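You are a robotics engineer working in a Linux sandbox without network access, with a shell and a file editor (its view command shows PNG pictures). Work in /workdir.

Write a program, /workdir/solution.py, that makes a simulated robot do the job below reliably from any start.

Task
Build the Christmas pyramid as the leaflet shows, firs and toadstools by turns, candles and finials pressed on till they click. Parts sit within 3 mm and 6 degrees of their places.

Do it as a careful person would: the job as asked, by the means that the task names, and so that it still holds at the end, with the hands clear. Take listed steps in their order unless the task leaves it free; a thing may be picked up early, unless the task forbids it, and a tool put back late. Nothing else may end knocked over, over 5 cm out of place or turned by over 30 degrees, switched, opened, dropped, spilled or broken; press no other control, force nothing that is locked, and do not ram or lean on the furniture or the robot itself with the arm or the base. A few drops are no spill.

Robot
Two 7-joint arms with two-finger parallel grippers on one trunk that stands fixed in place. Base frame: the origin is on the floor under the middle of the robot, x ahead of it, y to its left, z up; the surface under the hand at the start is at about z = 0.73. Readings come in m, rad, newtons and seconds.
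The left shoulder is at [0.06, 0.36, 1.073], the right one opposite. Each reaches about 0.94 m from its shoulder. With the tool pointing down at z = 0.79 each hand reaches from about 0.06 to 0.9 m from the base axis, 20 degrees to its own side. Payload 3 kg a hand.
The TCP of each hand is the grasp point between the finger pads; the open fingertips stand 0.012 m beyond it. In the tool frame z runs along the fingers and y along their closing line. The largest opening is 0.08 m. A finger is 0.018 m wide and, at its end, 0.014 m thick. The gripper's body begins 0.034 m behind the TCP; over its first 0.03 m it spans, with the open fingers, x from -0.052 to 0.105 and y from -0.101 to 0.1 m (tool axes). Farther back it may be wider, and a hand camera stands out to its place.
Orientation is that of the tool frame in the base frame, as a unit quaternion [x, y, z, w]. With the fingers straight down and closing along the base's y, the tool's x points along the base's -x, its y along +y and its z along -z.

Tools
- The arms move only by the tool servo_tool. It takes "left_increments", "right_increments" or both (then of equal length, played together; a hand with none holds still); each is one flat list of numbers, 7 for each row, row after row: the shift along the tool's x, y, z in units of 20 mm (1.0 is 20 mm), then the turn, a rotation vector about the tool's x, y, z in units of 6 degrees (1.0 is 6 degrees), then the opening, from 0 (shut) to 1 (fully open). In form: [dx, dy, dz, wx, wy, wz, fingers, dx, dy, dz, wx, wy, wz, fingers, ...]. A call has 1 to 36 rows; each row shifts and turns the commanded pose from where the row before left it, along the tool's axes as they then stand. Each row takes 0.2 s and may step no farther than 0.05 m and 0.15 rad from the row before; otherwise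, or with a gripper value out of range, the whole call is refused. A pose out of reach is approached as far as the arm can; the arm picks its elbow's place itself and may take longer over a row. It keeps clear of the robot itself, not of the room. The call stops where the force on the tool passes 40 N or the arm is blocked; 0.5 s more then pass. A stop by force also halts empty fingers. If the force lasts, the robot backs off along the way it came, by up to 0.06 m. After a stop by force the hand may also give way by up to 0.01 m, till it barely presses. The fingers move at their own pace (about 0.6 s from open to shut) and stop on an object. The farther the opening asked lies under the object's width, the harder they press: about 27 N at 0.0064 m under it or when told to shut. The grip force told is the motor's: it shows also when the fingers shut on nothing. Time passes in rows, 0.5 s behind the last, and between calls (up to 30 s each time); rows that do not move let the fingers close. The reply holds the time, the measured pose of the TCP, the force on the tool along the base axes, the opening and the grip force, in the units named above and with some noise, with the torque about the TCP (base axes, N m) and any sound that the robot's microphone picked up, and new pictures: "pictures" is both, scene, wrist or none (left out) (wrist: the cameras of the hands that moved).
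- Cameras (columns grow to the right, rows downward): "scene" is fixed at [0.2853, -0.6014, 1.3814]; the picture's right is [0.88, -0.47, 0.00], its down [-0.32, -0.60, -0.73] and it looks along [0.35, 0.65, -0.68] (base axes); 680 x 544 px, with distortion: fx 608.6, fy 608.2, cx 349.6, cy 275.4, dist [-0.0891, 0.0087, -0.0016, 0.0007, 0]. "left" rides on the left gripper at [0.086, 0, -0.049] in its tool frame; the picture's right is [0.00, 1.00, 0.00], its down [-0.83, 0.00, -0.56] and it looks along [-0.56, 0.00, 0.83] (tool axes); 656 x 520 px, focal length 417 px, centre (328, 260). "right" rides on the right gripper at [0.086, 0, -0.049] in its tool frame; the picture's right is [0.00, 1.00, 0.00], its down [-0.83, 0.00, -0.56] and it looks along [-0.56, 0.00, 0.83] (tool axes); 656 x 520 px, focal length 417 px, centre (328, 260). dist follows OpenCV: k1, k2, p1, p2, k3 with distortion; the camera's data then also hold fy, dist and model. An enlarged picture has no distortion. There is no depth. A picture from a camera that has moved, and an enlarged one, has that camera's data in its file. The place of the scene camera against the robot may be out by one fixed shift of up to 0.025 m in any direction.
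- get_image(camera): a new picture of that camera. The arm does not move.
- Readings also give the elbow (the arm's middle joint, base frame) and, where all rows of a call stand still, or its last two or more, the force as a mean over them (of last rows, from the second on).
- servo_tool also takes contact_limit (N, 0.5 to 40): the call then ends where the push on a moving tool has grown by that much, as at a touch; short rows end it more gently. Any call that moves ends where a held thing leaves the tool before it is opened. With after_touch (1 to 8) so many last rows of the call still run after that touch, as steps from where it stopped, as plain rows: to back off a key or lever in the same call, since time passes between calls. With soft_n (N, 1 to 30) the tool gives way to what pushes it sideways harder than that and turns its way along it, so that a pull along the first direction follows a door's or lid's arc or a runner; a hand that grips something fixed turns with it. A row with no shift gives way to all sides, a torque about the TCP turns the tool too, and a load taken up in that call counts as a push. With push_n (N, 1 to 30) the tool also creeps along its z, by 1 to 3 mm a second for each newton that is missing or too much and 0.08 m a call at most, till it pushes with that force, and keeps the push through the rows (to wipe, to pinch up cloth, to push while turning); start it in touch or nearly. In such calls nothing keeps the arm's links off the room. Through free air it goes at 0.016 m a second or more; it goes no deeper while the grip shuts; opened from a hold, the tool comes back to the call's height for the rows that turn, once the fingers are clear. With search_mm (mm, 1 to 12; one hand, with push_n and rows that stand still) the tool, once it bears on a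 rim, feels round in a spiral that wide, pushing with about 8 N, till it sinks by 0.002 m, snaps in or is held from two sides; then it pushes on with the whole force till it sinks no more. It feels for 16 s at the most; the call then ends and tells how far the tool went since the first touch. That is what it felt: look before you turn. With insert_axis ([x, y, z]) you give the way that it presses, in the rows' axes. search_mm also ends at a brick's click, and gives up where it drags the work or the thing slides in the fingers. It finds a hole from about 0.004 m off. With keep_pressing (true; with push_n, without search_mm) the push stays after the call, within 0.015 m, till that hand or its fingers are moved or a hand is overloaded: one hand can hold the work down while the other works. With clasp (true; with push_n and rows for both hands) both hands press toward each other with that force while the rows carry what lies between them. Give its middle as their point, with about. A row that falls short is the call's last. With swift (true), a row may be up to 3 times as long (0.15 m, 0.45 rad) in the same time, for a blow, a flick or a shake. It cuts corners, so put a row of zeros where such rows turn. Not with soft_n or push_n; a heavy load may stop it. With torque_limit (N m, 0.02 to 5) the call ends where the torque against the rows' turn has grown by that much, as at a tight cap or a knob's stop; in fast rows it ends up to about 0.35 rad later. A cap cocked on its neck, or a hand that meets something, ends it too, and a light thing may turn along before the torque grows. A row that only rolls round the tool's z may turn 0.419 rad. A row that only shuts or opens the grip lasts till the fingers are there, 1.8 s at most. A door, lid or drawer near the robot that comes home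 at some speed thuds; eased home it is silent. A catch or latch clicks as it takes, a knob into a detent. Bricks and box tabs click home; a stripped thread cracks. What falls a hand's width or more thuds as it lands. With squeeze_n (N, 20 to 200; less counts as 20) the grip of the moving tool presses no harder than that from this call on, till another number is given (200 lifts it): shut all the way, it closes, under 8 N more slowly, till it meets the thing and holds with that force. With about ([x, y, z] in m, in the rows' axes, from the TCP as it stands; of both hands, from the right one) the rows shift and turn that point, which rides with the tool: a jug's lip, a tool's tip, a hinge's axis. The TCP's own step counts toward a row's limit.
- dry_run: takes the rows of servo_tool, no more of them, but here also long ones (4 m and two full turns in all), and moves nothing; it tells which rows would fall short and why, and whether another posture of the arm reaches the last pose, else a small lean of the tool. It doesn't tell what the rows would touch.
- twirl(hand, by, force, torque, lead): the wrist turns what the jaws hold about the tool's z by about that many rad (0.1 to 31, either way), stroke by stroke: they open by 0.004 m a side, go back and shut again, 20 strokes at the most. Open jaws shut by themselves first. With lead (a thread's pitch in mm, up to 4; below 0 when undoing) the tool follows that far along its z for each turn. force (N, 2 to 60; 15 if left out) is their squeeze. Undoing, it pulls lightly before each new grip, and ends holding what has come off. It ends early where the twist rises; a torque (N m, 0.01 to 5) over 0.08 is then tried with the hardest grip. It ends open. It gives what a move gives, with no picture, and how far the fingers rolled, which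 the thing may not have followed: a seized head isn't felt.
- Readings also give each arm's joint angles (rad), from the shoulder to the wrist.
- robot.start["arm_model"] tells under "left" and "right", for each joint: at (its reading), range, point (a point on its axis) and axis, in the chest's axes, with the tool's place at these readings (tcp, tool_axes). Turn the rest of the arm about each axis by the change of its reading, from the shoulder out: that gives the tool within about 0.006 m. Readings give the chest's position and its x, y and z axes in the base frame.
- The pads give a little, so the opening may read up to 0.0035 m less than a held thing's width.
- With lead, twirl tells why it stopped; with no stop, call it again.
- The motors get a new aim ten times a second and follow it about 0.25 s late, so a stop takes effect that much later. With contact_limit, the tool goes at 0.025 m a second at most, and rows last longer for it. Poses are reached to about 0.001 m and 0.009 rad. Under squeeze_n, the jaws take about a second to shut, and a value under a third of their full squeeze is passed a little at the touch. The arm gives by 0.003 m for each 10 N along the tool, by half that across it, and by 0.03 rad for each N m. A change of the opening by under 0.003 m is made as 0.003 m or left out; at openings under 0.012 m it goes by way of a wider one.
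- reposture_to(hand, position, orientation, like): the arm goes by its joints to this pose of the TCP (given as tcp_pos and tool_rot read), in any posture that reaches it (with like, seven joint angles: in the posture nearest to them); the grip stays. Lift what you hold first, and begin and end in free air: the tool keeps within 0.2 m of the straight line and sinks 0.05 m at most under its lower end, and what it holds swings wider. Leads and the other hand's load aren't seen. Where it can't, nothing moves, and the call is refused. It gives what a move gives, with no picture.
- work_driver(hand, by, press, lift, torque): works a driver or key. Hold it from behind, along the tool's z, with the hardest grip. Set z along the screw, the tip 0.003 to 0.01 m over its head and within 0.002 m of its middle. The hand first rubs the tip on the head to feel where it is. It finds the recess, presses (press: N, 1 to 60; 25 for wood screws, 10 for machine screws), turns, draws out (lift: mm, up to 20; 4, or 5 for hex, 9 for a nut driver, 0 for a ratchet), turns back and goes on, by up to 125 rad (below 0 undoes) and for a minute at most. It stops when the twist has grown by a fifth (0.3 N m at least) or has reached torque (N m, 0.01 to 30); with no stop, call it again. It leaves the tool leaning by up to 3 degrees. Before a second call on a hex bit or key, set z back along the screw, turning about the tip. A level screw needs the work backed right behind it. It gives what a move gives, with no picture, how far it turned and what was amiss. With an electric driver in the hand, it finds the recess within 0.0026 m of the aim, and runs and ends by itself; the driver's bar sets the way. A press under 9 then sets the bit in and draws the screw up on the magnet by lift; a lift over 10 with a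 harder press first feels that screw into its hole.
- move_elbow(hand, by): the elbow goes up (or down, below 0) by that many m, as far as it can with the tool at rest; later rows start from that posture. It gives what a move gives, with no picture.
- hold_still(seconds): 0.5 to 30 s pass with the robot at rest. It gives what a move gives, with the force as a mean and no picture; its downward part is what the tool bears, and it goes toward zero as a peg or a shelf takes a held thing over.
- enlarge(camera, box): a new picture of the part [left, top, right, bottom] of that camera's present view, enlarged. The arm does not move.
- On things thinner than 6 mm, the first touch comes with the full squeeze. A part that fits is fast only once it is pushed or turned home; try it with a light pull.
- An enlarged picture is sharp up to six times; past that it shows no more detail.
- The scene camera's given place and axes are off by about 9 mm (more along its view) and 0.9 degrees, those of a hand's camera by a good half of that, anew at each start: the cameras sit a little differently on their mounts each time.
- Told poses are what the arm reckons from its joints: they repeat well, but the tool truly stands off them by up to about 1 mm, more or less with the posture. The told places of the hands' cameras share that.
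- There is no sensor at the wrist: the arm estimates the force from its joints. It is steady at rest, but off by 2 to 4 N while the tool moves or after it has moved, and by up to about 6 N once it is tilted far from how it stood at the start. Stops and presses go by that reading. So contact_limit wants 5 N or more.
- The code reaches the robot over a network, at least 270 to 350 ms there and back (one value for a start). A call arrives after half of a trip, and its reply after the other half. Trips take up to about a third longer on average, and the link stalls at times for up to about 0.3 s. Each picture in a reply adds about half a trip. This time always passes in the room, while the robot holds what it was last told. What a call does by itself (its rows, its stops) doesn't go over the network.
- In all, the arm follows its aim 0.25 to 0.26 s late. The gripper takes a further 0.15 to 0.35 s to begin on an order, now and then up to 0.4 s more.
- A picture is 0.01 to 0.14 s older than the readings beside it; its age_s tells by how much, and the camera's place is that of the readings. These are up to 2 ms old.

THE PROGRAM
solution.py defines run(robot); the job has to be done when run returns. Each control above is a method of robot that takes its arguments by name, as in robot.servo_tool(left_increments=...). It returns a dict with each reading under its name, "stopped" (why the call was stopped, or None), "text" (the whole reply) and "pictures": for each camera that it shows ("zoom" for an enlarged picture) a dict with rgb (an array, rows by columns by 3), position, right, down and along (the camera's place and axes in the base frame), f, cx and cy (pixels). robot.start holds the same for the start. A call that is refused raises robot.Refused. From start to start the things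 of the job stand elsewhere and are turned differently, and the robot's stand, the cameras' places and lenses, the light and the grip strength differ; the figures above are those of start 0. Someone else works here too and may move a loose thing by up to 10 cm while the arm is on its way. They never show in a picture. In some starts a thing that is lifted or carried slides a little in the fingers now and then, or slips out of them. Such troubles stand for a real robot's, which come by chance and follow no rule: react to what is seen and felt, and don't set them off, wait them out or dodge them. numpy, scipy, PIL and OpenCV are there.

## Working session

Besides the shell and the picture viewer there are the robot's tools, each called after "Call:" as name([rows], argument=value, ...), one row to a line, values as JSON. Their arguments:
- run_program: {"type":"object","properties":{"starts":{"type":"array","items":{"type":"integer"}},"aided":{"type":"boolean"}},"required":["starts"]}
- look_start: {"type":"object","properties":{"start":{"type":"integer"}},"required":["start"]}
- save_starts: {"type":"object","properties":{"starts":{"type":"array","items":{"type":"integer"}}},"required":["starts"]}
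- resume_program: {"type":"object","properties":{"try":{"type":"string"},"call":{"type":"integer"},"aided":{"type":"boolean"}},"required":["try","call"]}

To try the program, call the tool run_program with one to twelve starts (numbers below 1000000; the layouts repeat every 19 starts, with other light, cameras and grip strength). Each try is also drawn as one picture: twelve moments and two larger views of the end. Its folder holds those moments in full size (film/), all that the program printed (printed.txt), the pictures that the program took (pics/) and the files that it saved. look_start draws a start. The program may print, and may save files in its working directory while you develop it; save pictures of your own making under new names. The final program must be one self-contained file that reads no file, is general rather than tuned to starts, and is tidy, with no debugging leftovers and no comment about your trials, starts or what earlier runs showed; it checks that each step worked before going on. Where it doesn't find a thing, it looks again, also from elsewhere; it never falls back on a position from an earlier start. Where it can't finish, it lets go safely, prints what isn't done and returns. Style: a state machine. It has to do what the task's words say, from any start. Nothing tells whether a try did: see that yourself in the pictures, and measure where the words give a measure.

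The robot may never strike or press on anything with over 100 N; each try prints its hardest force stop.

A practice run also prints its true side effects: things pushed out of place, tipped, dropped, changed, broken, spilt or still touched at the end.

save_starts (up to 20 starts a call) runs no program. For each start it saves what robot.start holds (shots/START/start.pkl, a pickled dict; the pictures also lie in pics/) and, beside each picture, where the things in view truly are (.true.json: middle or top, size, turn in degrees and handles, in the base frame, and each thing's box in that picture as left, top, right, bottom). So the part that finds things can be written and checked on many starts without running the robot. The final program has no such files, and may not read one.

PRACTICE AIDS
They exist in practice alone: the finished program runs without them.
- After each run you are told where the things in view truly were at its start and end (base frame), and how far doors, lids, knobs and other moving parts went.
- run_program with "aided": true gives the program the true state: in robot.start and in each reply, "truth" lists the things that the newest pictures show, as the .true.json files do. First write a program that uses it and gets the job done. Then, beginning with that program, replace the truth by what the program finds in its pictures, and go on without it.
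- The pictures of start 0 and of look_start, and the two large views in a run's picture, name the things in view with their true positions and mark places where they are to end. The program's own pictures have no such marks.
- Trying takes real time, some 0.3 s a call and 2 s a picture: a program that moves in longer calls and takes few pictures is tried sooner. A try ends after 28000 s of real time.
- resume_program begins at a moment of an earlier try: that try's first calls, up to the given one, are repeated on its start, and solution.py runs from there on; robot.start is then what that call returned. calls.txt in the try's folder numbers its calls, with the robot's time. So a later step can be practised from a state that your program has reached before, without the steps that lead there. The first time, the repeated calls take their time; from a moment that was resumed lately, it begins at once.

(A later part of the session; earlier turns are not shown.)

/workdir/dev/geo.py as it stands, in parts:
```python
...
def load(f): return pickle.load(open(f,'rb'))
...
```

```bash
cd /workdir && cat src/g_hand.py src/h_job.py
```

```text
# ------------------------------------------------------------------ driving a hand

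class Trouble(Exception):
    """A step did not work out; the message says what was seen or felt."""


class Hand:
    """One arm with its gripper and camera. load is the thing that it holds, and grasp its pose in the tool."""

    def __init__(self, robot, name):
        self.robot, self.name = robot, name
        self.side = 1 if name == "left" else -1
        self.chain = Chain(robot.start, name)
        self.mount, self.cast, self.offset = np.eye(4), None, np.zeros(3)
        self.load, self.grasp, self.width, self.clicked = None, None, 0.0, False
        self.read(robot.start)
        self.jaws = self.opening

    def read(self, reply, aim=None):
        """Takes in a reply. Poses are kept as the camera's data have them, which differ from the TCP's by offset."""
        key = self.name + "_"
        told = pose(reply[key + "tcp_pos"], Rotation.from_quat(reply[key + "tool_rot"]).as_matrix())
        self.joints, self.opening = np.array(reply[key + "joint angles"]), reply[key + "opening"]
        self.force, self.stopped = np.array(reply[key + "force"]), reply.get("stopped")
        self.clicked |= "click" in reply["text"].lower()
        picture = (reply.get("pictures") or {}).get(self.name)
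        self.view = picture and View(picture, self.opening, self.mount, self.cast)
        lag = np.eye(4) if aim is None or self.stopped else inverse(shifted(told, self.offset)) @ aim
        if self.view:
            self.offset = self.view.tool[:3, 3] - told[:3, 3]
        self.tool = shifted(told, self.offset)
        distance, angle = apart(np.eye(4), lag)
        self.aim = blend(self.tool, self.tool @ lag, 1 / max(1, distance / (2 * MM), angle / (0.7 * DEG)))

    @property
    def holding(self):
        return self.opening > 0.45 * self.width

    def look(self):
        """A picture with the hand at rest."""
        if not self.view:
            self.glide((self.aim, MM), picture=True)
        return self.view

    def glance(self):
        """A quick picture."""
        return View(self.robot.get_image(camera=self.name)["pictures"][self.name], self.opening, self.mount, self.cast)

    def glide(self, *legs, picture=False, **options):
        """Moves the tool along straight legs, each given as its end and the length of its rows."""
        poses = [self.aim]
        for end, pace in legs:
            distance, angle = apart(poses[-1], end)
            count = max(1, math.ceil(max(distance / pace, angle / min(0.12, pace * 10)) - 0.01))
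            poses += [blend(poses[-1], end, (k + 1) / count) for k in range(count)]
        steps = [inverse(a) @ b for a, b in zip(poses, poses[1:])]
        rows = [[*(step[:3, 3] / 0.02), *(rotvec(step[:3, :3]) / (6 * DEG)), min(1.0, self.jaws / 0.08)] for step in steps]
        for first in range(0, len(rows), 36):
            last = min(first + 36, len(rows))
            options[self.name + "_increments"] = np.ravel(rows[first:last]).tolist()
            options["pictures"] = "wrist" if picture and last == len(rows) else "none"
            self.read(self.robot.servo_tool(**options), poses[last])
            if self.stopped:
                break

    def set_jaws(self, opening, picture=False):
        self.jaws = opening
        self.glide((self.aim, MM), picture=picture)

    def swing(self, joints):
        """Moves straight from posture to posture."""
        tool = self.chain.forward(joints)[0][0]
        reply = self.robot.reposture_to(hand=self.name, position=tool[:3, 3].tolist(), like=joints.tolist(),
                                        orientation=Rotation.from_matrix(tool[:3, :3]).as_quat().tolist())
        self.read(reply, shifted(tool, self.offset))

    def balls(self):
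        """Balls round the arm and the hand, for the other arm to keep clear of."""
        hand = np.array([(0, y, -0.07, 0.07) for y in (-0.07, 0, 0.07)] + [(0, 0, 0, 0.07), (0.08, 0, -0.06, 0.04)])
        return np.vstack([self.chain.links(self.joints)[0], carried(self.tool, hand)])


# ------------------------------------------------------------------ the job

STEPS = (FOOT, TURNTABLE, *[FIR, TOADSTOOL] * 2, *[PILLAR] * 2, *[CANDLE] * 4, BEAM, *[FINIAL] * 2, VANE)
# The views of a hand's tour: shifts from the middle of the work, bearing (both toward the hand's side), tilt, distance.
TOUR = ((0, 0, -45, 0, 0.34), (0, 0.04, 20, -15, 0.34), (-0.03, 0.24, 35, -5, 0.38), (-0.04, 0.38, 5, -20, 0.40),
        (-0.03, 0.28, -30, -10, 0.38))
TALLEST, TOUCH, PRESS, MOST_TROUBLES = 0.19, 8, 30, 24


class Job:
    """The state machine. Each state does one step, checks it, and returns the next state."""

    def __init__(self, robot):
        self.robot, self.hands = robot, [Hand(robot, name) for name in HANDS]
        self.scene = self.planner = self.middle = self.carry = None
        self.hand, self.way, self.last_seen = self.hands[0], None, None
        self.troubles = self.searches = self.tries = 0

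    def run(self):
        state = self.orient
        while state:
            try:
                state = state()
            except (Trouble, self.robot.Refused) as trouble:
                print(f"{state.__name__}: {trouble}")
                self.troubles += 1
                ending = state in (self.give_up, self.finish)
                state = None if ending else self.recover if self.troubles < MOST_TROUBLES else self.give_up
        undone = collections.Counter(STEPS) - collections.Counter(thing.kind for thing in (self.scene.built if self.scene else ()))
        print("Not done: " + ", ".join(f"{n} {kind.name}" for kind, n in undone.items()) if undone else "The pyramid is built.")

    # -------------------------------------------------------------- getting about

    def travel(self, hand, joints):
        barred = []
        while len(barred) < 6:
            route = self.planner.route(hand, joints, barred)
            if route is None:
                break
            try:
                for posture in route:
                    hand.swing(posture)
                    self.watch(hand)
                return
            except self.robot.Refused:
                barred.append(posture)
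        raise Trouble(f"the {hand.name} arm finds no free route")

    @staticmethod
    def watch(hand):
        """Checks that a move through free air ran its course, and that the load is still held."""
        if hand.load and not hand.holding:
            raise Trouble(f"the {hand.load.kind.name} has left the fingers")
        if hand.stopped:
            raise Trouble(f"the {hand.name} arm was stopped: {hand.stopped}")

    def park(self, hand):
        at = pose((0.36, 0.5 * hand.side, 1.1), tool_frame(0, 0))
        if norm(hand.tool[:3, 3] - at[:3, 3]) > 0.03:
            self.travel(hand, hand.chain.solve(at)[0][0])

    def use(self, hand):
        """Makes that hand the working one and takes the other out of its way."""
        self.hand = hand
        self.park(self.hands[hand is self.hands[0]])

    def tour(self, hand, middle, stops, turned=0):
        self.use(hand)
        if hand.jaws < 0.07:
            hand.set_jaws(0.08)
        views = []
        for dx, dy, bearing, tilt, distance in stops:
            joints = self.planner.viewpoint(hand, middle + (dx, dy * hand.side, 0), (bearing + turned) * hand.side * DEG,
                                            tilt * DEG, distance)
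            if joints is not None:
                self.travel(hand, joints)
                views.append(hand.glance())
        return views

    # -------------------------------------------------------------- states: finding the parts

    def orient(self):
        """Finds the table, and roughly the middle of the work, in the pictures of the start."""
        views = [hand.view or hand.glance() for hand in self.hands]
        for view in views:
            seat_by_fingers([view])
        self.scene = Scene(Ground(views))
        self.scene.ground.ceiling[:] = TABLE_TOP + TALLEST
        self.planner = Planner(self.scene, self.hands)
        search = Search(FOOT, views, [])
        spots = self.scene.ground.spots(search.pitch)
        guesses = search.guesses(spots, FOOT.rests)
        self.middle = search.sharpen(guesses[0])[:3, 3] if len(guesses) else spots.mean(0)
        return self.survey

    def calibrate(self, hand):
        """Finds the foot with this hand's camera, and on it how the camera sits; gives the views taken."""
        for aside in (0, 0.06, -0.2, 0.25):
            views = self.tour(hand, self.middle + (0, aside, 0), TOUR[:2])
            if len(views) == 2:
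                seat_by_fingers(views)
                search = Search(FOOT, views, [])
                foot = search.best(self.scene.ground.spots(search.pitch, self.middle + (0, aside, 0), 0.2), FOOT.rests, 0.4)
                mount, quality = seat_by_foot(views, foot) if foot else (None, 0)
                if quality > 0.65:
                    hand.mount, hand.cast, self.middle = mount, np.mean([view.cast for view in views], 0), foot.pose[:3, 3]
                    return views
        raise Trouble(f"the {hand.name} camera does not find the foot")

    def survey(self):
        """Looks over the table with both hands and finds the parts."""
        views = [view for hand in self.hands[::-1] for view in self.calibrate(hand) + self.tour(hand, self.middle, TOUR[2:])]
        self.scene.ground = Ground(views)
        self.scene.take_stock(views)
        self.scene.ground.add_holders(views, self.scene.things)
        return self.choose

    def search(self):
        """Looks for missing parts: first where one was last seen, then all over the table from changing sides."""
        self.searches += 1
        if self.searches > 4:
            print("Not found: " + ", ".join(kind.name for kind in self.scene.missing()))
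            return self.give_up
        if self.searches == 1 and self.last_seen is not None:
            point = np.append(self.last_seen[:2], TABLE_TOP)
            views = self.tour(self.hand, point, [(0, 0, bearing, -10, 0.3) for bearing in (-50, 0, 40)])
        else:
            views = [view for hand in sorted(self.hands, key=lambda item: item is not self.hand)
                     for view in self.tour(hand, self.middle, TOUR, (0, 0, 25, -25)[self.searches - 1])]
        self.scene.take_stock(views)
        if self.scene.missing():
            self.scene.take_stock(views, leaning=True)
        return self.choose

    # -------------------------------------------------------------- states: moving a part

    def choose(self):
        """Plans the next step of the leaflet."""
        scene, self.way, self.tries = self.scene, None, 0
        due = collections.Counter(thing.kind for thing in scene.built)
        kind = next((kind for k, kind in enumerate(STEPS) if STEPS[:k + 1].count(kind) > due[kind]), None)
        if not self.hand.load and scene.missing() and (self.searches < 2 or kind and not scene.loose(kind)):
            return self.search
        if kind is None:
            return self.inspect
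        self.carry = self.planner.foot_move() if kind is FOOT else self.planner.next_move(kind)
        if kind is FOOT and not self.carry and not self.hand.load:
            scene.built = scene.loose(FOOT)
            return self.choose
        if not self.carry:
            self.searches, self.last_seen = 0, scene.loose(kind)[0].heart
            if not self.hand.load:
                scene.forget(scene.loose(kind)[0])
            raise Trouble(f"no way is free to move the {kind.name}")
        return self.convey if self.hand.load else self.approach

    def approach(self):
        """Goes over the part and checks that it lies as it was seen."""
        thing, way = self.carry.thing, self.carry.pick
        self.use(way.hand)
        self.travel(way.hand, way.joints)
        way.hand.set_jaws(way.opening, picture=True)
        before = thing.pose
        if thing in self.scene.built:
            self.sight()
        else:
            found = Search(thing.kind, [way.hand.view], self.scene.others(thing)).confirm(before)
            if found.score < 0.45:
                self.lose(thing, f"the {thing.kind.name} is not where it was")
            thing.pose = found.pose
        motion = matched(before, thing.pose, thing.kind.turned) @ inverse(before)
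        distance, angle = apart(way.tool, motion @ way.tool)
        if distance > 5 * MM or angle > 8 * DEG:
            thing.failures[way.hand, way.grasp] += 0.1
            raise Trouble(f"the {thing.kind.name} lies {distance / MM:.0f} mm and {angle / DEG:.0f} degrees off")
        way.tool = pose((motion @ way.tool)[:3, 3], way.tool[:3, :3]) if thing.upright and thing.kind.turned else motion @ way.tool
        return self.grip

    def lose(self, thing, reason):
        self.scene.forget(thing)
        self.last_seen, self.searches = thing.heart, 0
        raise Trouble(reason)

    def sight(self):
        if not self.scene.sight(self.hand.look()):
            raise Trouble("the pyramid does not show as expected")

    def grip(self):
        """Goes down and shuts the fingers on the part."""
        hand, thing, self.way = self.hand, self.carry.thing, self.carry.pick
        way = self.way
        hand.glide((shifted(way.tool, UP * way.rise * 0.8), 5 * MM), (shifted(way.tool, UP * 6 * MM), 5 * MM),
                   (way.tool, 3 * MM), contact_limit=TOUCH)
        if hand.tool[2, 3] - way.tool[2, 3] > 3 * MM:
            raise Trouble(f"the fingers met something {(hand.tool[2, 3] - way.tool[2, 3]) / MM:.0f} mm over the grasp")
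        hand.set_jaws(0)
        if not -5 * MM < hand.opening - way.grasp.width < 2.5 * MM:
            raise Trouble(f"the fingers shut to {hand.opening / MM:.0f} mm on the {thing.kind.name}")
        if self.carry.twist:
            return self.twist
        taken = inverse(hand.tool) @ way.tool @ inverse(way.grasp.tool)
        taken = shifted(taken, (0, -(inverse(hand.tool) @ way.tool)[1, 3], 0))
        hand.load, hand.width = thing, way.grasp.width
        hand.grasp = matched(inverse(hand.tool) @ thing.pose, taken, thing.kind.turned)
        return self.lift

    def twist(self):
        """Turns the turntable so that a free seat comes within reach."""
        hand, turntable = self.hand, self.carry.thing
        hand.glide(*[(tool, 0.02) for tool in twist_path(hand.aim, turntable, self.carry.twist)])
        self.watch(hand)
        self.scene.twist(self.carry.twist)
        hand.set_jaws(self.way.opening)
        self.rise(picture=True)
        self.sight()
        return self.choose

    def rise(self, picture=False):
        """Goes straight up to where the hand hovers over its present work."""
        hand, way = self.hand, self.way
        top = shifted(hand.aim, UP * max(0, way.tool[2, 3] + way.rise - hand.aim[2, 3]))
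        hand.glide((blend(hand.aim, top, 0.3), 5 * MM), (top, 12 * MM), picture=picture)
        self.way = None
        self.watch(hand)

    def lift(self):
        self.rise()
        return self.convey

    def convey(self):
        """Carries the part to over its goal."""
        self.travel(self.hand, self.carry.place.joints)
        self.way = self.carry.place
        return self.aim

    def observe(self):
        """Measures in one picture how the part sits in the fingers, and where the pyramid stands."""
        hand, thing = self.hand, self.hand.load
        view = hand.look()
        self.watch(hand)
        slips = np.mgrid[-12:13:2, :1, -12:13:2, -20:21:4].reshape(4, -1).T
        poses = np.tile(np.eye(4), (len(slips), 1, 1))
        poses[:, :3, :3], poses[:, :3, 3] = turn(np.outer(slips[:, 3] * DEG, (0, 1, 0))), slips[:, :3] * MM
        thing.pose = view.tool @ hand.grasp
        quality = refit(thing, view, self.scene.others(thing), view.tool @ poses @ hand.grasp,
                        Play(view.tool, (1.2, 0.4, 1.2), (0.7, 3, 0.7)))
        if quality < 0.35:
            raise Trouble(f"the {thing.kind.name} does not show in the fingers as expected")
        hand.grasp = inverse(view.tool) @ thing.pose
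        if self.carry.goal.slot:
            self.sight()

    def wanted(self, height):
        """The tool's pose that holds the part at that height over its goal."""
        hand, goal = self.hand, self.carry.goal
        at = goal.slot.pose if goal.slot else goal.pose
        if goal.slot and hand.load.kind is BEAM:
            at = self.scene.beam_target(over_rod=height > 45 * MM)
        return matched(hand.tool @ hand.grasp, shifted(at, UP * height), hand.load.kind.turned) @ inverse(hand.grasp)

    def aim(self):
        """Brings the part to just over its place, correcting by what the camera shows."""
        hand, kind, slot = self.hand, self.hand.load.kind, self.carry.goal.slot
        self.observe()
        lowest = self.wanted(0)
        if (self.planner.hand_room(lowest[None], hand.opening + 4 * MM, self.scene.balls(hand.load)) < -3 * MM
                or not hand.chain.solve(lowest, hand.joints)[1]):
            raise Trouble(f"as the {kind.name} sits in the fingers, the hand cannot bring it home")
        for height in ([kind.plug + 4 * MM] + [28 * MM] * (kind is BEAM)) if slot else ():
            for _ in range(4):
                wanted = self.wanted(height)
                over = shifted(wanted, UP * max(0, hand.aim[2, 3] - wanted[2, 3]) * 0.6)
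                hand.glide((over, 5 * MM), (wanted, 5 * MM), picture=True, contact_limit=TOUCH)
                self.watch(hand)
                self.observe()
                distance, angle = apart(hand.tool @ hand.grasp, self.wanted(height) @ hand.grasp)
                if distance < 2 * MM and angle < 2 * DEG:
                    break
            else:
                raise Trouble(f"the {kind.name} does not come to rest over its place")
        return self.insert

    def height(self):
        """How far the held part is over its goal."""
        return self.hand.tool[2, 3] - self.wanted(0)[2, 3]

    def insert(self):
        """Lowers the part till it sits, and presses it home if it is one that clicks."""
        hand, kind, slot = self.hand, self.hand.load.kind, self.carry.goal.slot
        hand.clicked = False
        above = self.wanted(min(self.height(), kind.plug + 3 * MM if slot else 0.03))
        hand.glide((above, 5 * MM), (self.wanted(5 * MM), 3 * MM), (self.wanted(-1.5 * MM if slot else -0.5 * MM), 1.7 * MM),
                   contact_limit=TOUCH)
        if slot and kind.clicks and hand.holding and self.height() < kind.plug - 3 * MM:
            hand.glide((self.wanted(-9 * MM), 1.5 * MM), contact_limit=PRESS)
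        if hand.holding and self.height() > 3 * MM:
            self.tries += 1
            if self.tries > 2:
                raise Trouble(f"the {kind.name} stops {self.height() / MM:.0f} mm short of its place")
            hand.glide((self.wanted(kind.plug + 6 * MM), 4 * MM))
            return self.aim
        return self.release

    def release(self):
        """Eases off, lets go and draws back."""
        hand, thing = self.hand, self.hand.load
        if hand.force[2] > 6:
            hand.glide((shifted(hand.aim, UP * hand.force[2] * 0.2 * MM), 2 * MM))
        thing.pose, hand.load = self.wanted(0) @ hand.grasp, None
        hand.set_jaws(self.way.opening)
        self.rise(picture=True)
        return self.check

    def check(self):
        """Checks in a picture that the part sits in its place."""
        scene, thing, slot, view = self.scene, self.carry.thing, self.carry.goal.slot, self.hand.look()
        if slot:
            self.sight()
            thing.pose = matched(thing.pose, slot.pose, thing.kind.turned)
        leans = np.mgrid[-15:16:5, -15:16:5, 0:15:2].reshape(3, -1).T
        poses = np.tile(thing.pose, (len(leans), 1, 1))
        poses[:, :3, :3] = turn(leans * (DEG, DEG, 0)) @ poses[:, :3, :3]
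        quality = refit(thing, view, scene.others(thing), shifted(poses, leans * (0, 0, MM)),
                        Play(thing.pose, (0.7, 0.7, 1.5) if slot else (2, 2, 0.7), (1.5, 1.5, 4)))
        if quality < 0.4:
            self.lose(thing, f"the {thing.kind.name} does not show where it was put")
        if slot:
            distance, angle = apart(thing.pose, matched(thing.pose, slot.pose, thing.kind.turned))
            if distance > 2.5 * MM or angle > 5 * DEG or thing.kind.clicks and not self.hand.clicked:
                raise Trouble(f"the {thing.kind.name} is not home: {distance / MM:.1f} mm and {angle / DEG:.1f} degrees off")
        else:
            scene.settle(thing)
        if slot or thing.kind is FOOT:
            thing.slot = slot
            scene.built.append(thing)
            print(f"The {thing.kind.name} is in place.")
        return self.choose

    # -------------------------------------------------------------- states: trouble and the end

    def recover(self):
        """Draws the hand back after a step that went wrong, so that the job can be planned anew."""
        hand = self.hand
        if not self.scene or not self.scene.things:
            return self.survey if self.planner else self.orient
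        if self.carry:
            self.carry.thing.failures[hand, self.carry.pick.grasp] += 0.5
        if hand.load and not hand.holding:
            self.scene.forget(hand.load)
            self.last_seen, self.searches, hand.load = hand.tool[:3, 3], 0, None
        if self.way:
            if not hand.load and hand.jaws < self.way.opening:
                hand.set_jaws(self.way.opening)
            self.rise()
        return self.choose

    def inspect(self):
        """Looks the whole pyramid over once more."""
        views = self.tour(self.hand, self.scene.built[0].pose[:3, 3] + UP * 0.08, [(0, 0, bearing, 10, 0.34) for bearing in (-45, 15)])
        self.scene.straighten()
        self.scene.take_stock(views)
        return self.finish if len(self.scene.built) == len(STEPS) else self.choose

    def give_up(self):
        """Sets down what is held, as gently as can be."""
        hand = self.hand
        if hand.load:
            start = hand.aim
            hand.glide((shifted(start, UP * (TABLE_TOP - start[2, 3])), 4 * MM), contact_limit=6)
            hand.load = None
            hand.set_jaws(hand.opening + 2 * LETTING_GO)
            hand.glide((start, 10 * MM))
        return self.finish

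    def finish(self):
        """Takes both hands clear of the table."""
        for hand in sorted(self.hands, key=lambda item: item is not self.hand) if self.planner else ():
            self.park(hand)
        return None


def run(robot):
    Job(robot).run()
```

```bash
cd /workdir && grep -n "plan candle" runs/010_start12/log.txt | head; awk '/plan candle/{c++} c>=1' runs/010_start12/log.txt | grep -v swing | head -130 | cut -c1-220
```

```text
385:  plan candle left cost 0.2 twist 0 slot tilts 15/15 low at [-0.8  0.  55.9] open 26
425:  plan candle right cost 0.3 twist 0 slot tilts 15/15 low at [-0.8  0.  55.9] open 26
477:  plan candle right cost 0.3 twist 0 slot tilts 15/15 low at [-0.8  0.  55.9] open 26
515:  plan candle right cost 0.3 twist 0 slot tilts 29/30 low at [-1.5  0.  55.6] open 26
607:  plan candle left cost 0.4 twist 0 slot tilts 23/15 low at [-0.8  0.  55.9] open 26
617:  plan candle left cost 0.3 twist 0 slot tilts 5/15 up at [-0.8  0.  55.9] open 26
640:  plan candle left cost 1.6 twist 0 slot tilts 15/2 low at [-1.8  3.8 59.7] open 13
687:  plan candle left cost 1.8 twist 0 slot tilts 1/2 low at [-1.2  2.3 58.7] open 13
698:  plan candle left cost 1.0 twist 0 slot tilts 2/2 low at [-1.3  2.7 58.8] open 13
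710:  plan candle left cost 0.1 twist 0 slot tilts 2/10 up at [-1.4  2.7 60. ] open 13
  plan candle left cost 0.2 twist 0 slot tilts 15/15 low at [-0.8  0.  55.9] open 26
   cpu 3.5
APPROACH t=361 call 148 view 58
   #151 servo l rows 1 lim None -> z 118.9 F [-0.2, 2.0, -0.7] open 27.7  
    confirm candle v[59] score 0.67 moved [0.1 0.1 1.2]
   candle err [0.9 1.4 1.2] tilt 6/0 z0 10
GRIP t=370 call 151 view 59
   #152 servo l rows 12 lim 8 -> z 66.8 F [-0.2, 1.1, -0.1] open 27.7  
   #153 servo l rows 1 lim None -> z 66.9 F [0.0, 1.0, 0.0] open 13.9  
LIFT t=375 call 153 view 59
   #154 servo l rows 8 lim None -> z 120.2 F [-0.7, 3.0, -1.0] open 13.9  
CONVEY t=378 call 154 view 59
AIM t=382 call 157 view 59
   #158 servo l rows 1 lim None -> z 135.0 F [0.8, 1.0, -1.1] open 13.9  
    refit v60 q 0.91 [-1.5 -0.   1.3] [-0.4  0.9  0.1] err [ 1.4 -2.2  0.7] tilt 1/0 z0 78
    sight v60 True q 0.92 [-0.4  0.3 -0.1] err [ 1.1 -1.9  0.6] tilt 0/0 z0 0 tt lean [ 0.4 -0.8] yaw 44
   #159 servo l rows 8 lim 8 -> z 99.1 F [-1.1, 1.9, 0.8] open 13.9  
    refit v61 q 0.92 [-0.5  0.  -0.1] [-0.1  1.   0. ] err [ 2.2 -2.7  1.1] tilt 1/1 z0 42
    sight v61 True q 0.91 [0.1 0.3 0.3] err [ 1.3 -1.7  0.9] tilt 0/0 z0 0 tt lean [ 0.4 -0.5] yaw 44
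INSERT t=386 call 159 view 61
    height 16.1
   #160 servo l rows 9 lim 8 -> z 84.0 F [-5.0, 2.5, 6.3] open 13.9  
    height 1.0
   #161 servo l rows 6 lim 30 -> z 82.7 F [-7.7, 2.6, 21.5] open 13.9  ['heard: snap']
    height -0.3
RELEASE t=392 call 161 view 61
   #162 servo l rows 3 lim None -> z 82.7 F [-4.4, 2.2, 12.7] open 13.9  
   #163 servo l rows 1 lim None -> z 82.6 F [-2.4, 1.5, 0.9] open 21.8  
   #164 servo l rows 7 lim None -> z 127.7 F [-2.2, 1.7, -0.8] open 21.8  
CHECK t=397 call 164 view 62
    sight v62 True q 0.92 [-0.1 -0.1 -1.2] err [ 1.2 -1.8 -0.2] tilt 0/0 z0 0 tt lean [ 0.2 -1. ] yaw 44
    refit v62 q 0.91 [-2.1 -0.3  0.7] [-0.1  1.8  0.1] err [ 1.9 -2.4 -0.2] tilt 2/0 z0 26
  TROUBLE the candle is not home: 1.0 mm and 1.8 degrees off
RECOVER t=397 call 164 view 62
CHOOSE t=397 call 164 view 62
  plan candle right cost 0.3 twist 0 slot tilts 15/15 low at [-0.8  0.  55.9] open 26
   cpu 3.8
APPROACH t=397 call 164 view 62
   #167 servo r rows 1 lim None -> z 118.7 F [-1.0, 0.9, -0.1] open 26.0  
    confirm candle v[63] score 0.63 moved [-2.7 -1.7  1.6]
   candle err [-1.5  0.7  1.6] tilt 6/0 z0 10
GRIP t=409 call 167 view 63
   #168 servo r rows 12 lim 8 -> z 67.7 F [-0.8, 0.6, 1.1] open 26.0  
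   #169 servo r rows 1 lim None -> z 67.7 F [-0.6, 0.6, 1.2] open 13.0  
LIFT t=414 call 169 view 63
   #170 servo r rows 8 lim None -> z 121.1 F [-1.0, 0.0, -0.8] open 13.0  
CONVEY t=417 call 170 view 63
AIM t=420 call 172 view 63
   #173 servo r rows 1 lim None -> z 134.6 F [-0.2, -1.7, -0.2] open 13.0  
    refit v64 q 0.94 [-0.9  0.   1.3] [ 0.5 -0.4 -0.1] err [-0.4  1.8  0.4] tilt 1/0 z0 77
    sight v64 True q 0.92 [-1.7  4.   0.6] err [-0.5  2.3  0.3] tilt 0/0 z0 0 tt lean [0.6 0.7] yaw 45
   #174 servo r rows 8 lim 8 -> z 100.4 F [-0.1, 0.3, 0.9] open 13.0  
    refit v65 q 0.95 [-0.7 -0.1 -0.1] [-0.2  1.1  0.1] err [-0.2  2.4  0.6] tilt 1/0 z0 43
    sight v65 True q 0.90 [-0.1  0.   0. ] err [-0.6  2.3  0.4] tilt 0/0 z0 0 tt lean [-0.2  0.5] yaw 45
INSERT t=424 call 174 view 65
    height 17.1
   #175 servo r rows 9 lim 8 -> z 94.1 F [-0.7, -0.9, 0.6] open 13.0 stopped in row 6 (right hand): the force on the tool changed by as much as was asked; the commanded pose now lies on the row's line, as far along as th
    height 10.8
    height 10.8
   #176 servo r rows 3 lim None -> z 102.6 F [0.0, 0.0, -0.4] open 13.0  
AIM t=428 call 176 view 65
   #177 servo r rows 1 lim None -> z 102.6 F [0.1, -0.1, -0.4] open 13.0  
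    refit v66 q 0.93 [-0.3 -0.   0.1] [-0.2  0.6  0.1] err [0.2 2.8 0.4] tilt 1/0 z0 45
    sight v66 True q 0.91 [0.3 0.1 0.1] err [-0.3  2.3  0.4] tilt 0/0 z0 0 tt lean [-0.1  0.4] yaw 45
   #178 servo r rows 2 lim 8 -> z 100.9 F [-0.1, -0.5, -0.1] open 13.0  
    refit v67 q 0.95 [-0.  0.  0.] [-0.  0.  0.] err [0.1 2.3 1.1] tilt 0/1 z0 43
    sight v67 True q 0.92 [ 0.  -0.  -0.5] err [-0.3  2.3 -0. ] tilt 0/0 z0 0 tt lean [-0.   0.5] yaw 45
INSERT t=431 call 178 view 67
    height 17.8
   #179 servo r rows 9 lim 8 -> z 84.7 F [-0.9, -0.6, 6.1] open 13.0  
    height 1.6
   #180 servo r rows 6 lim 30 -> z 83.6 F [-4.6, -3.6, 19.0] open 13.0  ['heard: snap']
    height 0.5
RELEASE t=437 call 180 view 67
   #181 servo r rows 2 lim None -> z 83.5 F [-2.9, -3.0, 13.7] open 13.0  
   #182 servo r rows 1 lim None -> z 83.5 F [0.1, 0.0, 1.0] open 22.1  
   #183 servo r rows 6 lim None -> z 125.4 F [0.0, -0.5, -0.1] open 22.1  
CHECK t=442 call 183 view 68
    sight v68 True q 0.92 [-0.5 -0.6 -0.9] err [-0.8  1.8 -0.9] tilt 0/0 z0 0 tt lean [0.8 0.8] yaw 45
    refit v68 q 0.94 [-1.8 -0.5  0.2] [-0.3  1.6  0.1] err [-0.4  2.2 -0.4] tilt 2/0 z0 26
  TROUBLE the candle is not home: 1.2 mm and 1.7 degrees off
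RECOVER t=442 call 183 view 68
CHOOSE t=442 call 183 view 68
  plan candle right cost 0.3 twist 0 slot tilts 15/15 low at [-0.8  0.  55.9] open 26
   cpu 4.8
APPROACH t=442 call 183 view 68
   #185 servo r rows 1 lim None -> z 119.1 F [0.5, -0.7, 0.0] open 26.0  
    confirm candle v[69] score 0.56 moved [-0.3 -2.9  2. ]
   candle err [-0. -1.  2.] tilt 6/0 z0 10
GRIP t=453 call 185 view 69
   #186 servo r rows 12 lim 8 -> z 68.0 F [-1.3, -1.0, 1.4] open 26.0  
   #187 servo r rows 1 lim None -> z 68.0 F [-1.2, -1.0, 1.4] open 13.0  
LIFT t=458 call 187 view 69
   #188 servo r rows 8 lim None -> z 120.5 F [-0.5, -0.4, -0.4] open 13.0  
CONVEY t=460 call 188 view 69
AIM t=463 call 190 view 69
   #191 servo r rows 1 lim None -> z 134.6 F [-1.1, -0.1, -1.0] open 13.0  
    refit v70 q 0.94 [-1.9 -0.   2.6] [-0.6  0.6  0.2] err [ 0.5  2.9 -0.2] tilt 1/0 z0 76
    sight v70 True q 0.93 [0.5 0.3 1.5] err [-0.3  2.1  0.6] tilt 0/0 z0 0 tt lean [0.2 0.7] yaw 44
   #192 servo r rows 7 lim 8 -> z 101.6 F [-1.4, -0.4, 0.7] open 13.0  
    refit v71 q 0.94 [-1.3  0.1  0.2] [ 0.   1.6 -0. ] err [-0.1  3.7  0.6] tilt 1/1 z0 43
    sight v71 True q 0.92 [-0.1 -0.3 -0.1] err [-0.4  1.9  0.5] tilt 0/0 z0 0 tt lean [0.4 0.8] yaw 44
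INSERT t=467 call 192 view 71
    height 16.9
   #193 servo r rows 9 lim 8 -> z 85.3 F [-2.0, -1.3, 5.0] open 13.0  
    height 0.6
   #194 servo r rows 6 lim 30 -> z 83.9 F [-4.9, -0.4, 16.1] open 13.0  ['heard: snap']
    height -0.8
RELEASE t=473 call 194 view 71
   #195 servo r rows 2 lim None -> z 83.9 F [-1.9, 0.3, 9.6] open 13.0  
   #196 servo r rows 1 lim None -> z 83.9 F [0.5, -0.5, 0.4] open 22.1  
   #197 servo r rows 6 lim None -> z 128.4 F [-0.2, -0.6, -0.1] open 22.1  
CHECK t=478 call 197 view 72
    sight v72 True q 0.92 [ 0.1 -0.1 -0.2] err [-0.3  1.8  0.3] tilt 0/0 z0 0 tt lean [0.5 0.9] yaw 44
    refit v72 q 0.90 [-1.9  0.2  0.5] [ 0.1  1.5 -0.1] err [-0.1  2.   0.6] tilt 2/0 z0 26
  TROUBLE the candle is not home: 0.8 mm and 1.5 degrees off
RECOVER t=478 call 197 view 72
CHOOSE t=478 call 197 view 72
  plan candle right cost 0.3 twist 0 slot tilts 29/30 low at [-1.5  0.  55.6] open 26
   cpu 4.2
APPROACH t=478 call 197 view 72
   #199 servo r rows 1 lim None -> z 135.4 F [-0.3, 0.4, 0.3] open 26.0  
    confirm candle v[73] score 0.00 moved [0. 0. 0.]
  TROUBLE the candle is not where it was
RECOVER t=486 call 199 view 73
CHOOSE t=486 call 199 view 73
SEARCH t=486 call 199 view 73
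   #200 servo r rows 1 lim None -> z 135.4 F [-0.4, 0.4, 0.4] open 80.0  
    confirm foot v[74, 75, 76] score 0.58 moved [ 0.2 -0.5  0.1]
    confirm pillar v[74, 75, 76] score 0.91 moved [-0.8 -0.2  0.2]
```

```bash
cd /workdir && ls runs/010_start12 | grep -v pkl; sed -n 1,400p runs/010_start12/calls.txt | cut -c1-200 | sed -n 170,215p
```

```text
calls.txt
film
film.png
log.txt
pics
printed.txt
solution.py
170 416.6 s servo_tool
171 417.8 s reposture_to
172 420.2 s reposture_to
173 421.2 s servo_tool
174 424.3 s servo_tool
175 427.0 s servo_tool
176 428.5 s servo_tool
177 429.5 s servo_tool
178 431.4 s servo_tool
179 434.6 s servo_tool
180 436.7 s servo_tool
181 438.0 s servo_tool
182 440.3 s servo_tool
183 442.4 s servo_tool
184 450.6 s reposture_to
185 452.9 s servo_tool
186 456.4 s servo_tool
187 457.8 s servo_tool
188 460.2 s servo_tool
189 461.7 s reposture_to
190 463.3 s reposture_to
191 464.3 s servo_tool
192 467.2 s servo_tool
193 470.6 s servo_tool
194 472.6 s servo_tool
195 473.8 s servo_tool
196 475.8 s servo_tool
197 477.8 s servo_tool
198 484.4 s reposture_to
199 485.9 s servo_tool
200 487.8 s servo_tool
201 489.5 s reposture_to
202 491.6 s reposture_to
203 492.0 s get_image
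204 494.4 s reposture_to
205 494.7 s get_image
206 497.2 s reposture_to
207 497.6 s get_image
208 504.4 s reposture_to
209 504.7 s get_image
210 507.7 s reposture_to
211 508.2 s get_image
212 510.6 s reposture_to
213 511.0 s get_image
214 513.4 s reposture_to
215 513.7 s get_image
```

```bash
cd /workdir && awk '/plan candle/{c++} c>=4' runs/010_start12/log.txt | grep -v swing | sed -n 10,200p | cut -c1-200
```

```text
   #200 servo r rows 1 lim None -> z 135.4 F [-0.4, 0.4, 0.4] open 80.0  
    confirm foot v[74, 75, 76] score 0.58 moved [ 0.2 -0.5  0.1]
    confirm pillar v[74, 75, 76] score 0.91 moved [-0.8 -0.2  0.2]
    confirm candle v[74, 75, 76] score 0.73 moved [-3.   4.   6.4]
    confirm candle v[74, 75, 76] score 0.88 moved [-0.2 -0.6  1.6]
    confirm finial v[74, 75, 76] score 0.80 moved [-2.5  0.4 -0.8]
    confirm foot v[74, 75, 76] score 0.58 moved [-0.  -0.   0.4]
    confirm pillar v[74, 75, 76] score 0.91 moved [-0.4 -0.  -0.3]
    confirm candle v[74, 75, 76] score 0.74 moved [ 0.2 -0.3 -0.6]
    confirm candle v[74, 75, 76] score 0.89 moved [-0.   0.  -0.1]
    confirm finial v[74, 75, 76] score 0.80 moved [ 0.1 -0.  -0.1]
     foot 0.59 [637.9  92.3 730. ] axis [ 0.  0. 10.] err [-0.1  1.3  0. ] tilt 0/0 z0 0
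     vane wheel 0.92 [ 747.2 -169.2  750. ] axis [ 0.  0. 10.] err [1.2 1.8 0.5] tilt 0/0 z0 20
     beam 0.82 [610.7 374.6 749.1] axis [-0.7  0.1 10. ] err [ 2.3 -0.3  1. ] tilt 4/0 z0 18
     pillar 0.81 [567.1 105.3 756.2] axis [ 0.1 -0.  10. ] err [0.6 1.2 1.7] tilt 0/0 z0 25
     pillar 0.80 [708.4  79.6 755.5] axis [ 0.  0. 10.] err [0.5 1.6 1. ] tilt 0/0 z0 25
     toadstool 0.96 [638.5 127.2 782.9] axis [ 0.1 -0.  10. ] err [0.7 1.2 1.4] tilt 0/0 z0 52
     toadstool 0.79 [637.8  57.2 782.8] axis [ 0.1 -0.  10. ] err [-0.   1.2  1.3] tilt 0/0 z0 52
     candle 0.83 [595.7 152.6 755.8] axis [ 0.1 -0.3 10. ] err [ 1.9 -2.4 -0.2] tilt 2/0 z0 26
     candle 0.75 [ 635.1 -155.   746.1] axis [-0.7  1.   9.9] err [-2.5  5.4  5.8] tilt 7/0 z0 10
     candle 0.84 [680.6  29.6 757.1] axis [-0. -0. 10.] err [-0.6  1.6  1.1] tilt 0/0 z0 26
     fir 0.88 [603.1  92.6 783.1] axis [ 0.1 -0.  10. ] err [1.4 1.5 1.1] tilt 0/0 z0 52
     fir 0.91 [673.1  91.9 782.6] axis [ 0.1 -0.  10. ] err [0.4 1.8 0.6] tilt 0/0 z0 52
     finial 0.94 [595.1 -92.4 749.4] axis [  0.4 -10.   -0.1] err [0.6 2.1 0.4] tilt 90/90 z0 8
     finial 0.84 [ 567.5 -320.2  742.4] axis [ 9.6 -0.1 -2.6] err [0.6 1.7 0.4] tilt 105/104 z0 -4
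     leaflet 0.66 [902.6  95.6 731.8] axis [-0.9  0.3 10. ] 
     turntable 0.79 [637.9  92.3 754.9] axis [ 0.1 -0.  10. ] err [0.7 1.1 0.9] tilt 0/0 z0 24
   cpu 3.7
CHOOSE t=497 call 207 view 76
SEARCH t=497 call 207 view 76
   #219 servo l rows 1 lim None -> z 369.6 F [-1.6, 2.7, -1.3] open 79.8  
    confirm foot v[77, 78, 79, 80, 81, 82, 83, 84, 85, 86] score 0.44 moved [ 0.3 -0.2  2.3]
    confirm vane wheel v[77, 78, 79, 80, 81, 82, 83, 84, 85, 86] score 0.95 moved [-0.   0.1  0.2]
    confirm beam v[77, 78, 79, 80, 81, 82, 83, 84, 85, 86] score 0.84 moved [ 0.1 -0.2  0.2]
    confirm pillar v[77, 78, 79, 80, 81, 82, 83, 84, 85, 86] score 0.65 moved [ 0.6 -1.3 -1.5]
    confirm pillar v[77, 78, 79, 80, 81, 82, 83, 84, 85, 86] score 0.77 moved [-0.7  0.2 -1.2]
    confirm candle v[77, 78, 79, 80, 81, 82, 83, 84, 85, 86] score 0.49 moved [ 1.2 -0.5  4.5]
    confirm candle v[77, 78, 79, 80, 81, 82, 83, 84, 85, 86] score 0.81 moved [1.1 0.4 1.1]
    confirm finial v[77, 78, 79, 80, 81, 82, 83, 84, 85, 86] score 0.87 moved [ 0.5 -0.3  0.3]
    confirm finial v[77, 78, 79, 80, 81, 82, 83, 84, 85, 86] score 0.87 moved [0.  0.2 0.2]
    confirm foot v[77, 78, 79, 80, 81, 82, 83, 84, 85, 86] score 0.44 moved [ 0.1 -0.1  2.5]
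    confirm vane wheel v[77, 78, 79, 80, 81, 82, 83, 84, 85, 86] score 0.95 moved [0.  0.  0.2]
    confirm beam v[77, 78, 79, 80, 81, 82, 83, 84, 85, 86] score 0.84 moved [ 0. -0. -0.]
    confirm pillar v[77, 78, 79, 80, 81, 82, 83, 84, 85, 86] score 0.65 moved [ 0.1 -0.9 -4.4]
    confirm pillar v[77, 78, 79, 80, 81, 82, 83, 84, 85, 86] score 0.77 moved [-1.   1.1 -3.3]
    confirm candle v[77, 78, 79, 80, 81, 82, 83, 84, 85, 86] score 0.49 moved [-0.1  0.  -0.1]
    confirm candle v[77, 78, 79, 80, 81, 82, 83, 84, 85, 86] score 0.73 moved [ 0.3 -0.6 -0.8]
    confirm finial v[77, 78, 79, 80, 81, 82, 83, 84, 85, 86] score 0.90 moved [ 0.1 -0.  -0. ]
    confirm finial v[77, 78, 79, 80, 81, 82, 83, 84, 85, 86] score 0.87 moved [ 0. -0.  0.]
     foot 0.59 [638.3  91.9 730. ] axis [ 0.  0. 10.] err [0.3 0.9 0. ] tilt 0/0 z0 0
     vane wheel 0.92 [ 747.1 -169.1  750. ] axis [ 0.  0. 10.] err [1.1 1.9 0.5] tilt 0/0 z0 20
     beam 0.82 [610.8 374.5 749.3] axis [-0.6 -0.  10. ] err [ 2.5 -0.5  1.3] tilt 3/0 z0 18
     pillar 0.81 [567.6 105.2 761.4] axis [ 0.1 -0.1 10. ] err [1.4 0.5 6.9] tilt 1/0 z0 25
     pillar 0.80 [708.7  78.9 759.7] axis [ 0.1 -0.1 10. ] err [1.3 0.4 5.2] tilt 1/0 z0 25
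     toadstool 0.96 [639.2 126.6 787.9] axis [ 0.1 -0.1 10. ] err [1.5 0.4 6.4] tilt 1/0 z0 52
     toadstool 0.79 [638.2  56.6 787.3] axis [ 0.1 -0.1 10. ] err [0.5 0.5 5.8] tilt 1/0 z0 52
     candle 0.83 [595.7 152.6 755.8] axis [ 0.1 -0.3 10. ] err [ 1.9 -2.4 -0.2] tilt 2/0 z0 26
     candle 0.75 [ 636.3 -156.2  750.6] axis [-0.8  1.2  9.9] err [-1.4  5.  10.2] tilt 8/0 z0 10
     candle 0.84 [681.2  29.9 757.4] axis [ 0.2 -0.2 10. ] err [0.9 1.3 1.4] tilt 2/0 z0 26
     fir 0.88 [603.7  92.1 788.1] axis [ 0.1 -0.1 10. ] err [2.1 0.9 6.1] tilt 1/0 z0 52
     fir 0.91 [673.7  91.2 787.1] axis [ 0.1 -0.1 10. ] err [1.1 0.9 5.1] tilt 1/0 z0 52
     finial 0.94 [595.7 -92.8 749.7] axis [  0.4 -10.   -0.1] err [1.2 1.8 0.6] tilt 90/90 z0 8
     finial 0.84 [ 567.6 -320.   742.6] axis [ 9.7 -0.1 -2.6] err [0.7 1.9 0.6] tilt 105/104 z0 -4
     leaflet 0.66 [902.6  95.6 731.8] axis [-0.9  0.3 10. ] 
     turntable 0.79 [638.3  91.9 759.6] axis [ 0.1 -0.1 10. ] err [1.5 0.1 5.6] tilt 1/0 z0 24
   cpu 23.1
CHOOSE t=535 call 229 view 86
  plan candle left cost 0.4 twist 0 slot tilts 23/15 low at [-0.8  0.  55.9] open 26
   cpu 3.3
APPROACH t=535 call 229 view 86
   #232 servo l rows 1 lim None -> z 128.6 F [-0.9, 2.3, -0.9] open 25.8  
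    confirm candle v[87] score 0.70 moved [ 2.3 -5.4 -4.7]
  TROUBLE the candle lies 7 mm and 4 degrees off
RECOVER t=566 call 232 view 87
CHOOSE t=566 call 232 view 87
  plan candle left cost 0.3 twist 0 slot tilts 5/15 up at [-0.8  0.  55.9] open 26
   cpu 3.2
APPROACH t=566 call 232 view 87
   #234 servo l rows 1 lim None -> z 123.6 F [-2.2, 1.0, -1.0] open 25.8  
    confirm candle v[88] score 0.85 moved [-0.1 -0.8 -1.9]
   candle err [ 1.  -1.2  3.7] tilt 6/0 z0 10
GRIP t=572 call 234 view 88
   #235 servo l rows 13 lim 8 -> z 69.2 F [-2.3, 0.8, 0.0] open 25.8  
   #236 servo l rows 1 lim None -> z 69.4 F [-2.5, 1.1, -0.1] open 13.2  
LIFT t=578 call 236 view 88
   #237 servo l rows 8 lim None -> z 121.6 F [-1.1, 3.9, -0.3] open 13.2  
CONVEY t=580 call 237 view 88
AIM t=584 call 239 view 88
   #240 servo l rows 1 lim None -> z 134.5 F [0.5, 4.8, 0.8] open 13.0  
    refit v89 q 0.94 [-4.9 -0.   4.2] [ 0.3 16.9  0. ] err [-0.1 -3.2 -1. ] tilt 17/15 z0 75
    sight v89 True q 0.91 [-0.1 -2.9  0.3] err [ 0.2 -2.   0.3] tilt 0/0 z0 0 tt lean [ 0.1 -0.8] yaw 44
  TROUBLE as the candle sits in the fingers, the hand cannot bring it home
RECOVER t=585 call 240 view 89
   #241 servo l rows 2 lim None -> z 134.5 F [0.5, 4.7, 0.7] open 13.0  
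CHOOSE t=587 call 241 view 89
  plan candle left cost 1.6 twist 0 slot tilts 15/2 low at [-1.8  3.8 59.7] open 13
CONVEY t=587 call 241 view 89
AIM t=591 call 243 view 89
   #244 servo l rows 1 lim None -> z 135.5 F [-1.9, 1.3, -1.5] open 13.0  
    refit v90 q 0.92 [ 0.3  0.1 -0.2] [ 0.1 -0.1 -0. ] err [ 0.1 -2.7 -0.7] tilt 0/2 z0 76
    sight v90 True q 0.89 [0.1 0.5 0.1] err [ 0.3 -1.5  0.4] tilt 0/0 z0 0 tt lean [ 0.4 -0.9] yaw 44
   #245 servo l rows 8 lim 8 -> z 102.2 F [-0.3, 0.6, -1.4] open 13.0  
    refit v91 q 0.90 [ 1.1  0.1 -0.5] [ 0.2 -0.8 -0. ] err [ 0.8 -1.6  0.3] tilt 1/2 z0 43
    sight v91 True q 0.90 [-0.1 -0.2 -0.7] err [ 0.2 -1.7 -0.4] tilt 0/0 z0 0 tt lean [ 0.2 -1. ] yaw 44
INSERT t=595 call 245 view 91
    height 17.7
   #246 servo l rows 9 lim 8 -> z 95.4 F [-1.2, 1.6, -0.6] open 13.2 stopped in row 6 (left hand): the force on the tool changed by as much as was asked; the commanded pose now lies on the row's line,
    height 10.9
    height 10.9
   #247 servo l rows 3 lim None -> z 103.3 F [-2.2, 1.5, -0.7] open 13.2  
AIM t=600 call 247 view 91
   #248 servo l rows 1 lim None -> z 103.4 F [-2.2, 1.5, -0.7] open 13.2  
    refit v92 q 0.93 [ 0.1 -0.1 -0.2] [0.  0.2 0. ] err [-0.  -1.4 -0.3] tilt 0/1 z0 44
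    sight v92 True q 0.90 [-0.2  0.3  0.2] err [-0.  -1.4 -0.2] tilt 0/0 z0 0 tt lean [ 0.3 -1. ] yaw 44
   #249 servo l rows 2 lim 8 -> z 101.2 F [-2.1, 1.9, -1.5] open 13.2  
    refit v93 q 0.92 [ 0.2  0.  -0.1] [ 0.  -0.2 -0. ] err [ 0.3 -1.4 -0.1] tilt 0/1 z0 42
    sight v93 True q 0.90 [ 0.3 -0.1  0.2] err [ 0.2 -1.6  0. ] tilt 0/0 z0 0 tt lean [ 0.3 -1. ] yaw 44
INSERT t=602 call 249 view 93
    height 16.9
   #250 servo l rows 9 lim 8 -> z 95.7 F [-2.2, 2.2, -0.5] open 13.2 stopped in row 6 (left hand): the force on the tool changed by as much as was asked; the commanded pose now lies on the row's line,
    height 11.4
    height 11.4
   #251 servo l rows 2 lim None -> z 103.2 F [-1.0, 2.5, -0.2] open 13.2  
AIM t=606 call 251 view 93
   #252 servo l rows 1 lim None -> z 103.1 F [-1.0, 2.5, -0.2] open 13.2  
    refit v94 q 0.94 [-0.2 -0.  -0. ] [0.1 0.6 0. ] err [ 0.4 -1.8  0.2] tilt 1/0 z0 44
    sight v94 True q 0.90 [-0.1  0.2 -0.3] err [ 0.1 -1.3 -0.3] tilt 0/0 z0 0 tt lean [ 0.4 -0.9] yaw 44
   #253 servo l rows 2 lim 8 -> z 101.6 F [-0.2, 2.7, 0.6] open 13.2  
    refit v95 q 0.93 [-0. -0.  0.] [-0.  0.  0.] err [ 0.3 -1.5 -0. ] tilt 1/1 z0 43
    sight v95 True q 0.90 [ 0.1 -0.1  0. ] err [ 0.2 -1.4 -0.3] tilt 0/0 z0 0 tt lean [ 0.3 -1. ] yaw 44
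INSERT t=609 call 253 view 95
    height 17.3
   #254 servo l rows 9 lim 8 -> z 95.4 F [-1.3, 2.1, -0.1] open 13.2 stopped in row 6 (left hand): the force on the tool changed by as much as was asked; the commanded pose now lies on the row's line,
    height 11.1
    height 11.1
    height 11.1
  TROUBLE the candle stops 11 mm short of its place
RECOVER t=612 call 254 view 95
   #255 servo l rows 6 lim None -> z 136.5 F [-0.5, 1.3, -1.3] open 13.2  
CHOOSE t=614 call 255 view 95
  plan candle left cost 1.8 twist 0 slot tilts 1/2 low at [-1.2  2.3 58.7] open 13
CONVEY t=614 call 255 view 95
AIM t=616 call 256 view 95
   #257 servo l rows 1 lim None -> z 134.9 F [-0.7, 1.8, -0.5] open 13.0  
    refit v96 q 0.90 [-0.4 -0.1  0.2] [-0.5  0.1  0. ] err [ 1.6 -2.6  0.3] tilt 1/1 z0 76
    sight v96 False q 0.40 [ 2.3 -1.7 -1.2] err [ 8.4 -9.1 -1.5] tilt 0/0 z0 0 tt lean [ -1.8 -15.4] yaw 48
  TROUBLE the pyramid does not show as expected
RECOVER t=617 call 257 view 96
   #258 servo l rows 2 lim None -> z 134.9 F [-0.9, 1.8, -0.6] open 13.0  
CHOOSE t=619 call 258 view 96
  plan candle left cost 1.0 twist 0 slot tilts 2/2 low at [-1.3  2.7 58.8] open 13
CONVEY t=619 call 258 view 96
AIM t=625 call 260 view 96
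   #261 servo l rows 1 lim None -> z 133.4 F [2.3, 2.2, 1.8] open 13.2  
    refit v97 q 0.89 [-0.3  0.   1.2] [  0.9 -11.8   0.1] err [ 2.5  2.1 -0.2] tilt 12/14 z0 74
    sight v97 False q 0.31 [-0.8 -0.   1.7] err [ 8.8 -9.2  0.2] tilt 0/0 z0 0 tt lean [ 7.5 -2. ] yaw 46
  TROUBLE the pyramid does not show as expected
RECOVER t=626 call 261 view 97
   #262 servo l rows 2 lim None -> z 133.2 F [2.1, 2.0, 1.6] open 13.2  
CHOOSE t=629 call 262 view 97
  plan candle left cost 0.1 twist 0 slot tilts 2/10 up at [-1.4  2.7 60. ] open 13
CONVEY t=629 call 262 view 97
AIM t=632 call 264 view 97
   #265 servo l rows 1 lim None -> z 135.6 F [-1.4, 1.0, -1.5] open 13.2  
    refit v98 q 0.92 [-1.1  0.   0.6] [-0.1  0.6 -0. ] err [ 2.6  2.5 -2. ] tilt 0/2 z0 77
    sight v98 False q 0.21 [-0.5  1.1 -2.3] err [ 8.3 -8.  -2.1] tilt 0/0 z0 0 tt lean [-5.9  8.3] yaw 48
  TROUBLE the pyramid does not show as expected
RECOVER t=633 call 265 view 98
   #266 servo l rows 2 lim None -> z 135.6 F [-1.4, 1.1, -1.4] open 13.2  
CHOOSE t=636 call 266 view 98
  plan candle left cost 0.8 twist 0 slot tilts 10/10 up at [-1.8  3.6 60.8] open 13
CONVEY t=636 call 266 view 98
AIM t=637 call 267 view 98
   #268 servo l rows 1 lim None -> z 134.3 F [-1.5, 1.8, -0.6] open 13.2  
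    refit v99 q 0.92 [-0.2 -0.   0.1] [-0.1  0.1 -0. ] err [ 3.2  2.3 -2.3] tilt 0/2 z0 75
    sight v99 False q 0.23 [-1.8  1.6  0.5] err [ 6.5 -6.5 -1.6] tilt 0/0 z0 0 tt lean [-4.6  5.9] yaw 47
  TROUBLE the pyramid does not show as expected
RECOVER t=638 call 268 view 99
   #269 servo l rows 2 lim None -> z 134.3 F [-1.5, 1.8, -0.7] open 13.2  
CHOOSE t=640 call 269 view 99
  plan candle left cost 0.2 twist 0 slot tilts 9/9 up at [-1.9  3.8 60.9] open 13
CONVEY t=640 call 269 view 99
AIM t=641 call 270 view 99
   #271 servo l rows 1 lim None -> z 134.9 F [-2.1, 2.0, -1.2] open 13.2  
    refit v100 q 0.92 [-0. -0.  0.] [-0.1  0.  -0. ] err [ 2.4  2.9 -1.7] tilt 0/2 z0 76
    sight v100 False q 0.28 [-3.9  3.7 -2.2] err [ 2.6 -2.8 -3.8] tilt 0/0 z0 0 tt lean [ 3.2 -0.3] yaw 47
  TROUBLE the pyramid does not show as expected
RECOVER t=642 call 271 view 100
   #272 servo l rows 2 lim None -> z 134.9 F [-2.1, 1.9, -1.2] open 13.2  
CHOOSE t=644 call 272 view 100
  plan candle left cost 0.3 twist 0 slot tilts 9/9 up at [-1.9  3.8 60.9] open 13
```

```bash
cd /workdir && python3 - <<'E'
import pickle,cv2,numpy as np
ims=[]
for n in (59,63,69,73):
    d=pickle.load(open('runs/010_start12/v%03d.pkl'%n,'rb')); ims.append(cv2.imdecode(d['pic']['rgb'],1)[...,::-1])
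cv2.imwrite('view/a.png',np.vstack([np.hstack(ims[:2]),np.hstack(ims[2:])]))
E
```

```text
(no output)
```

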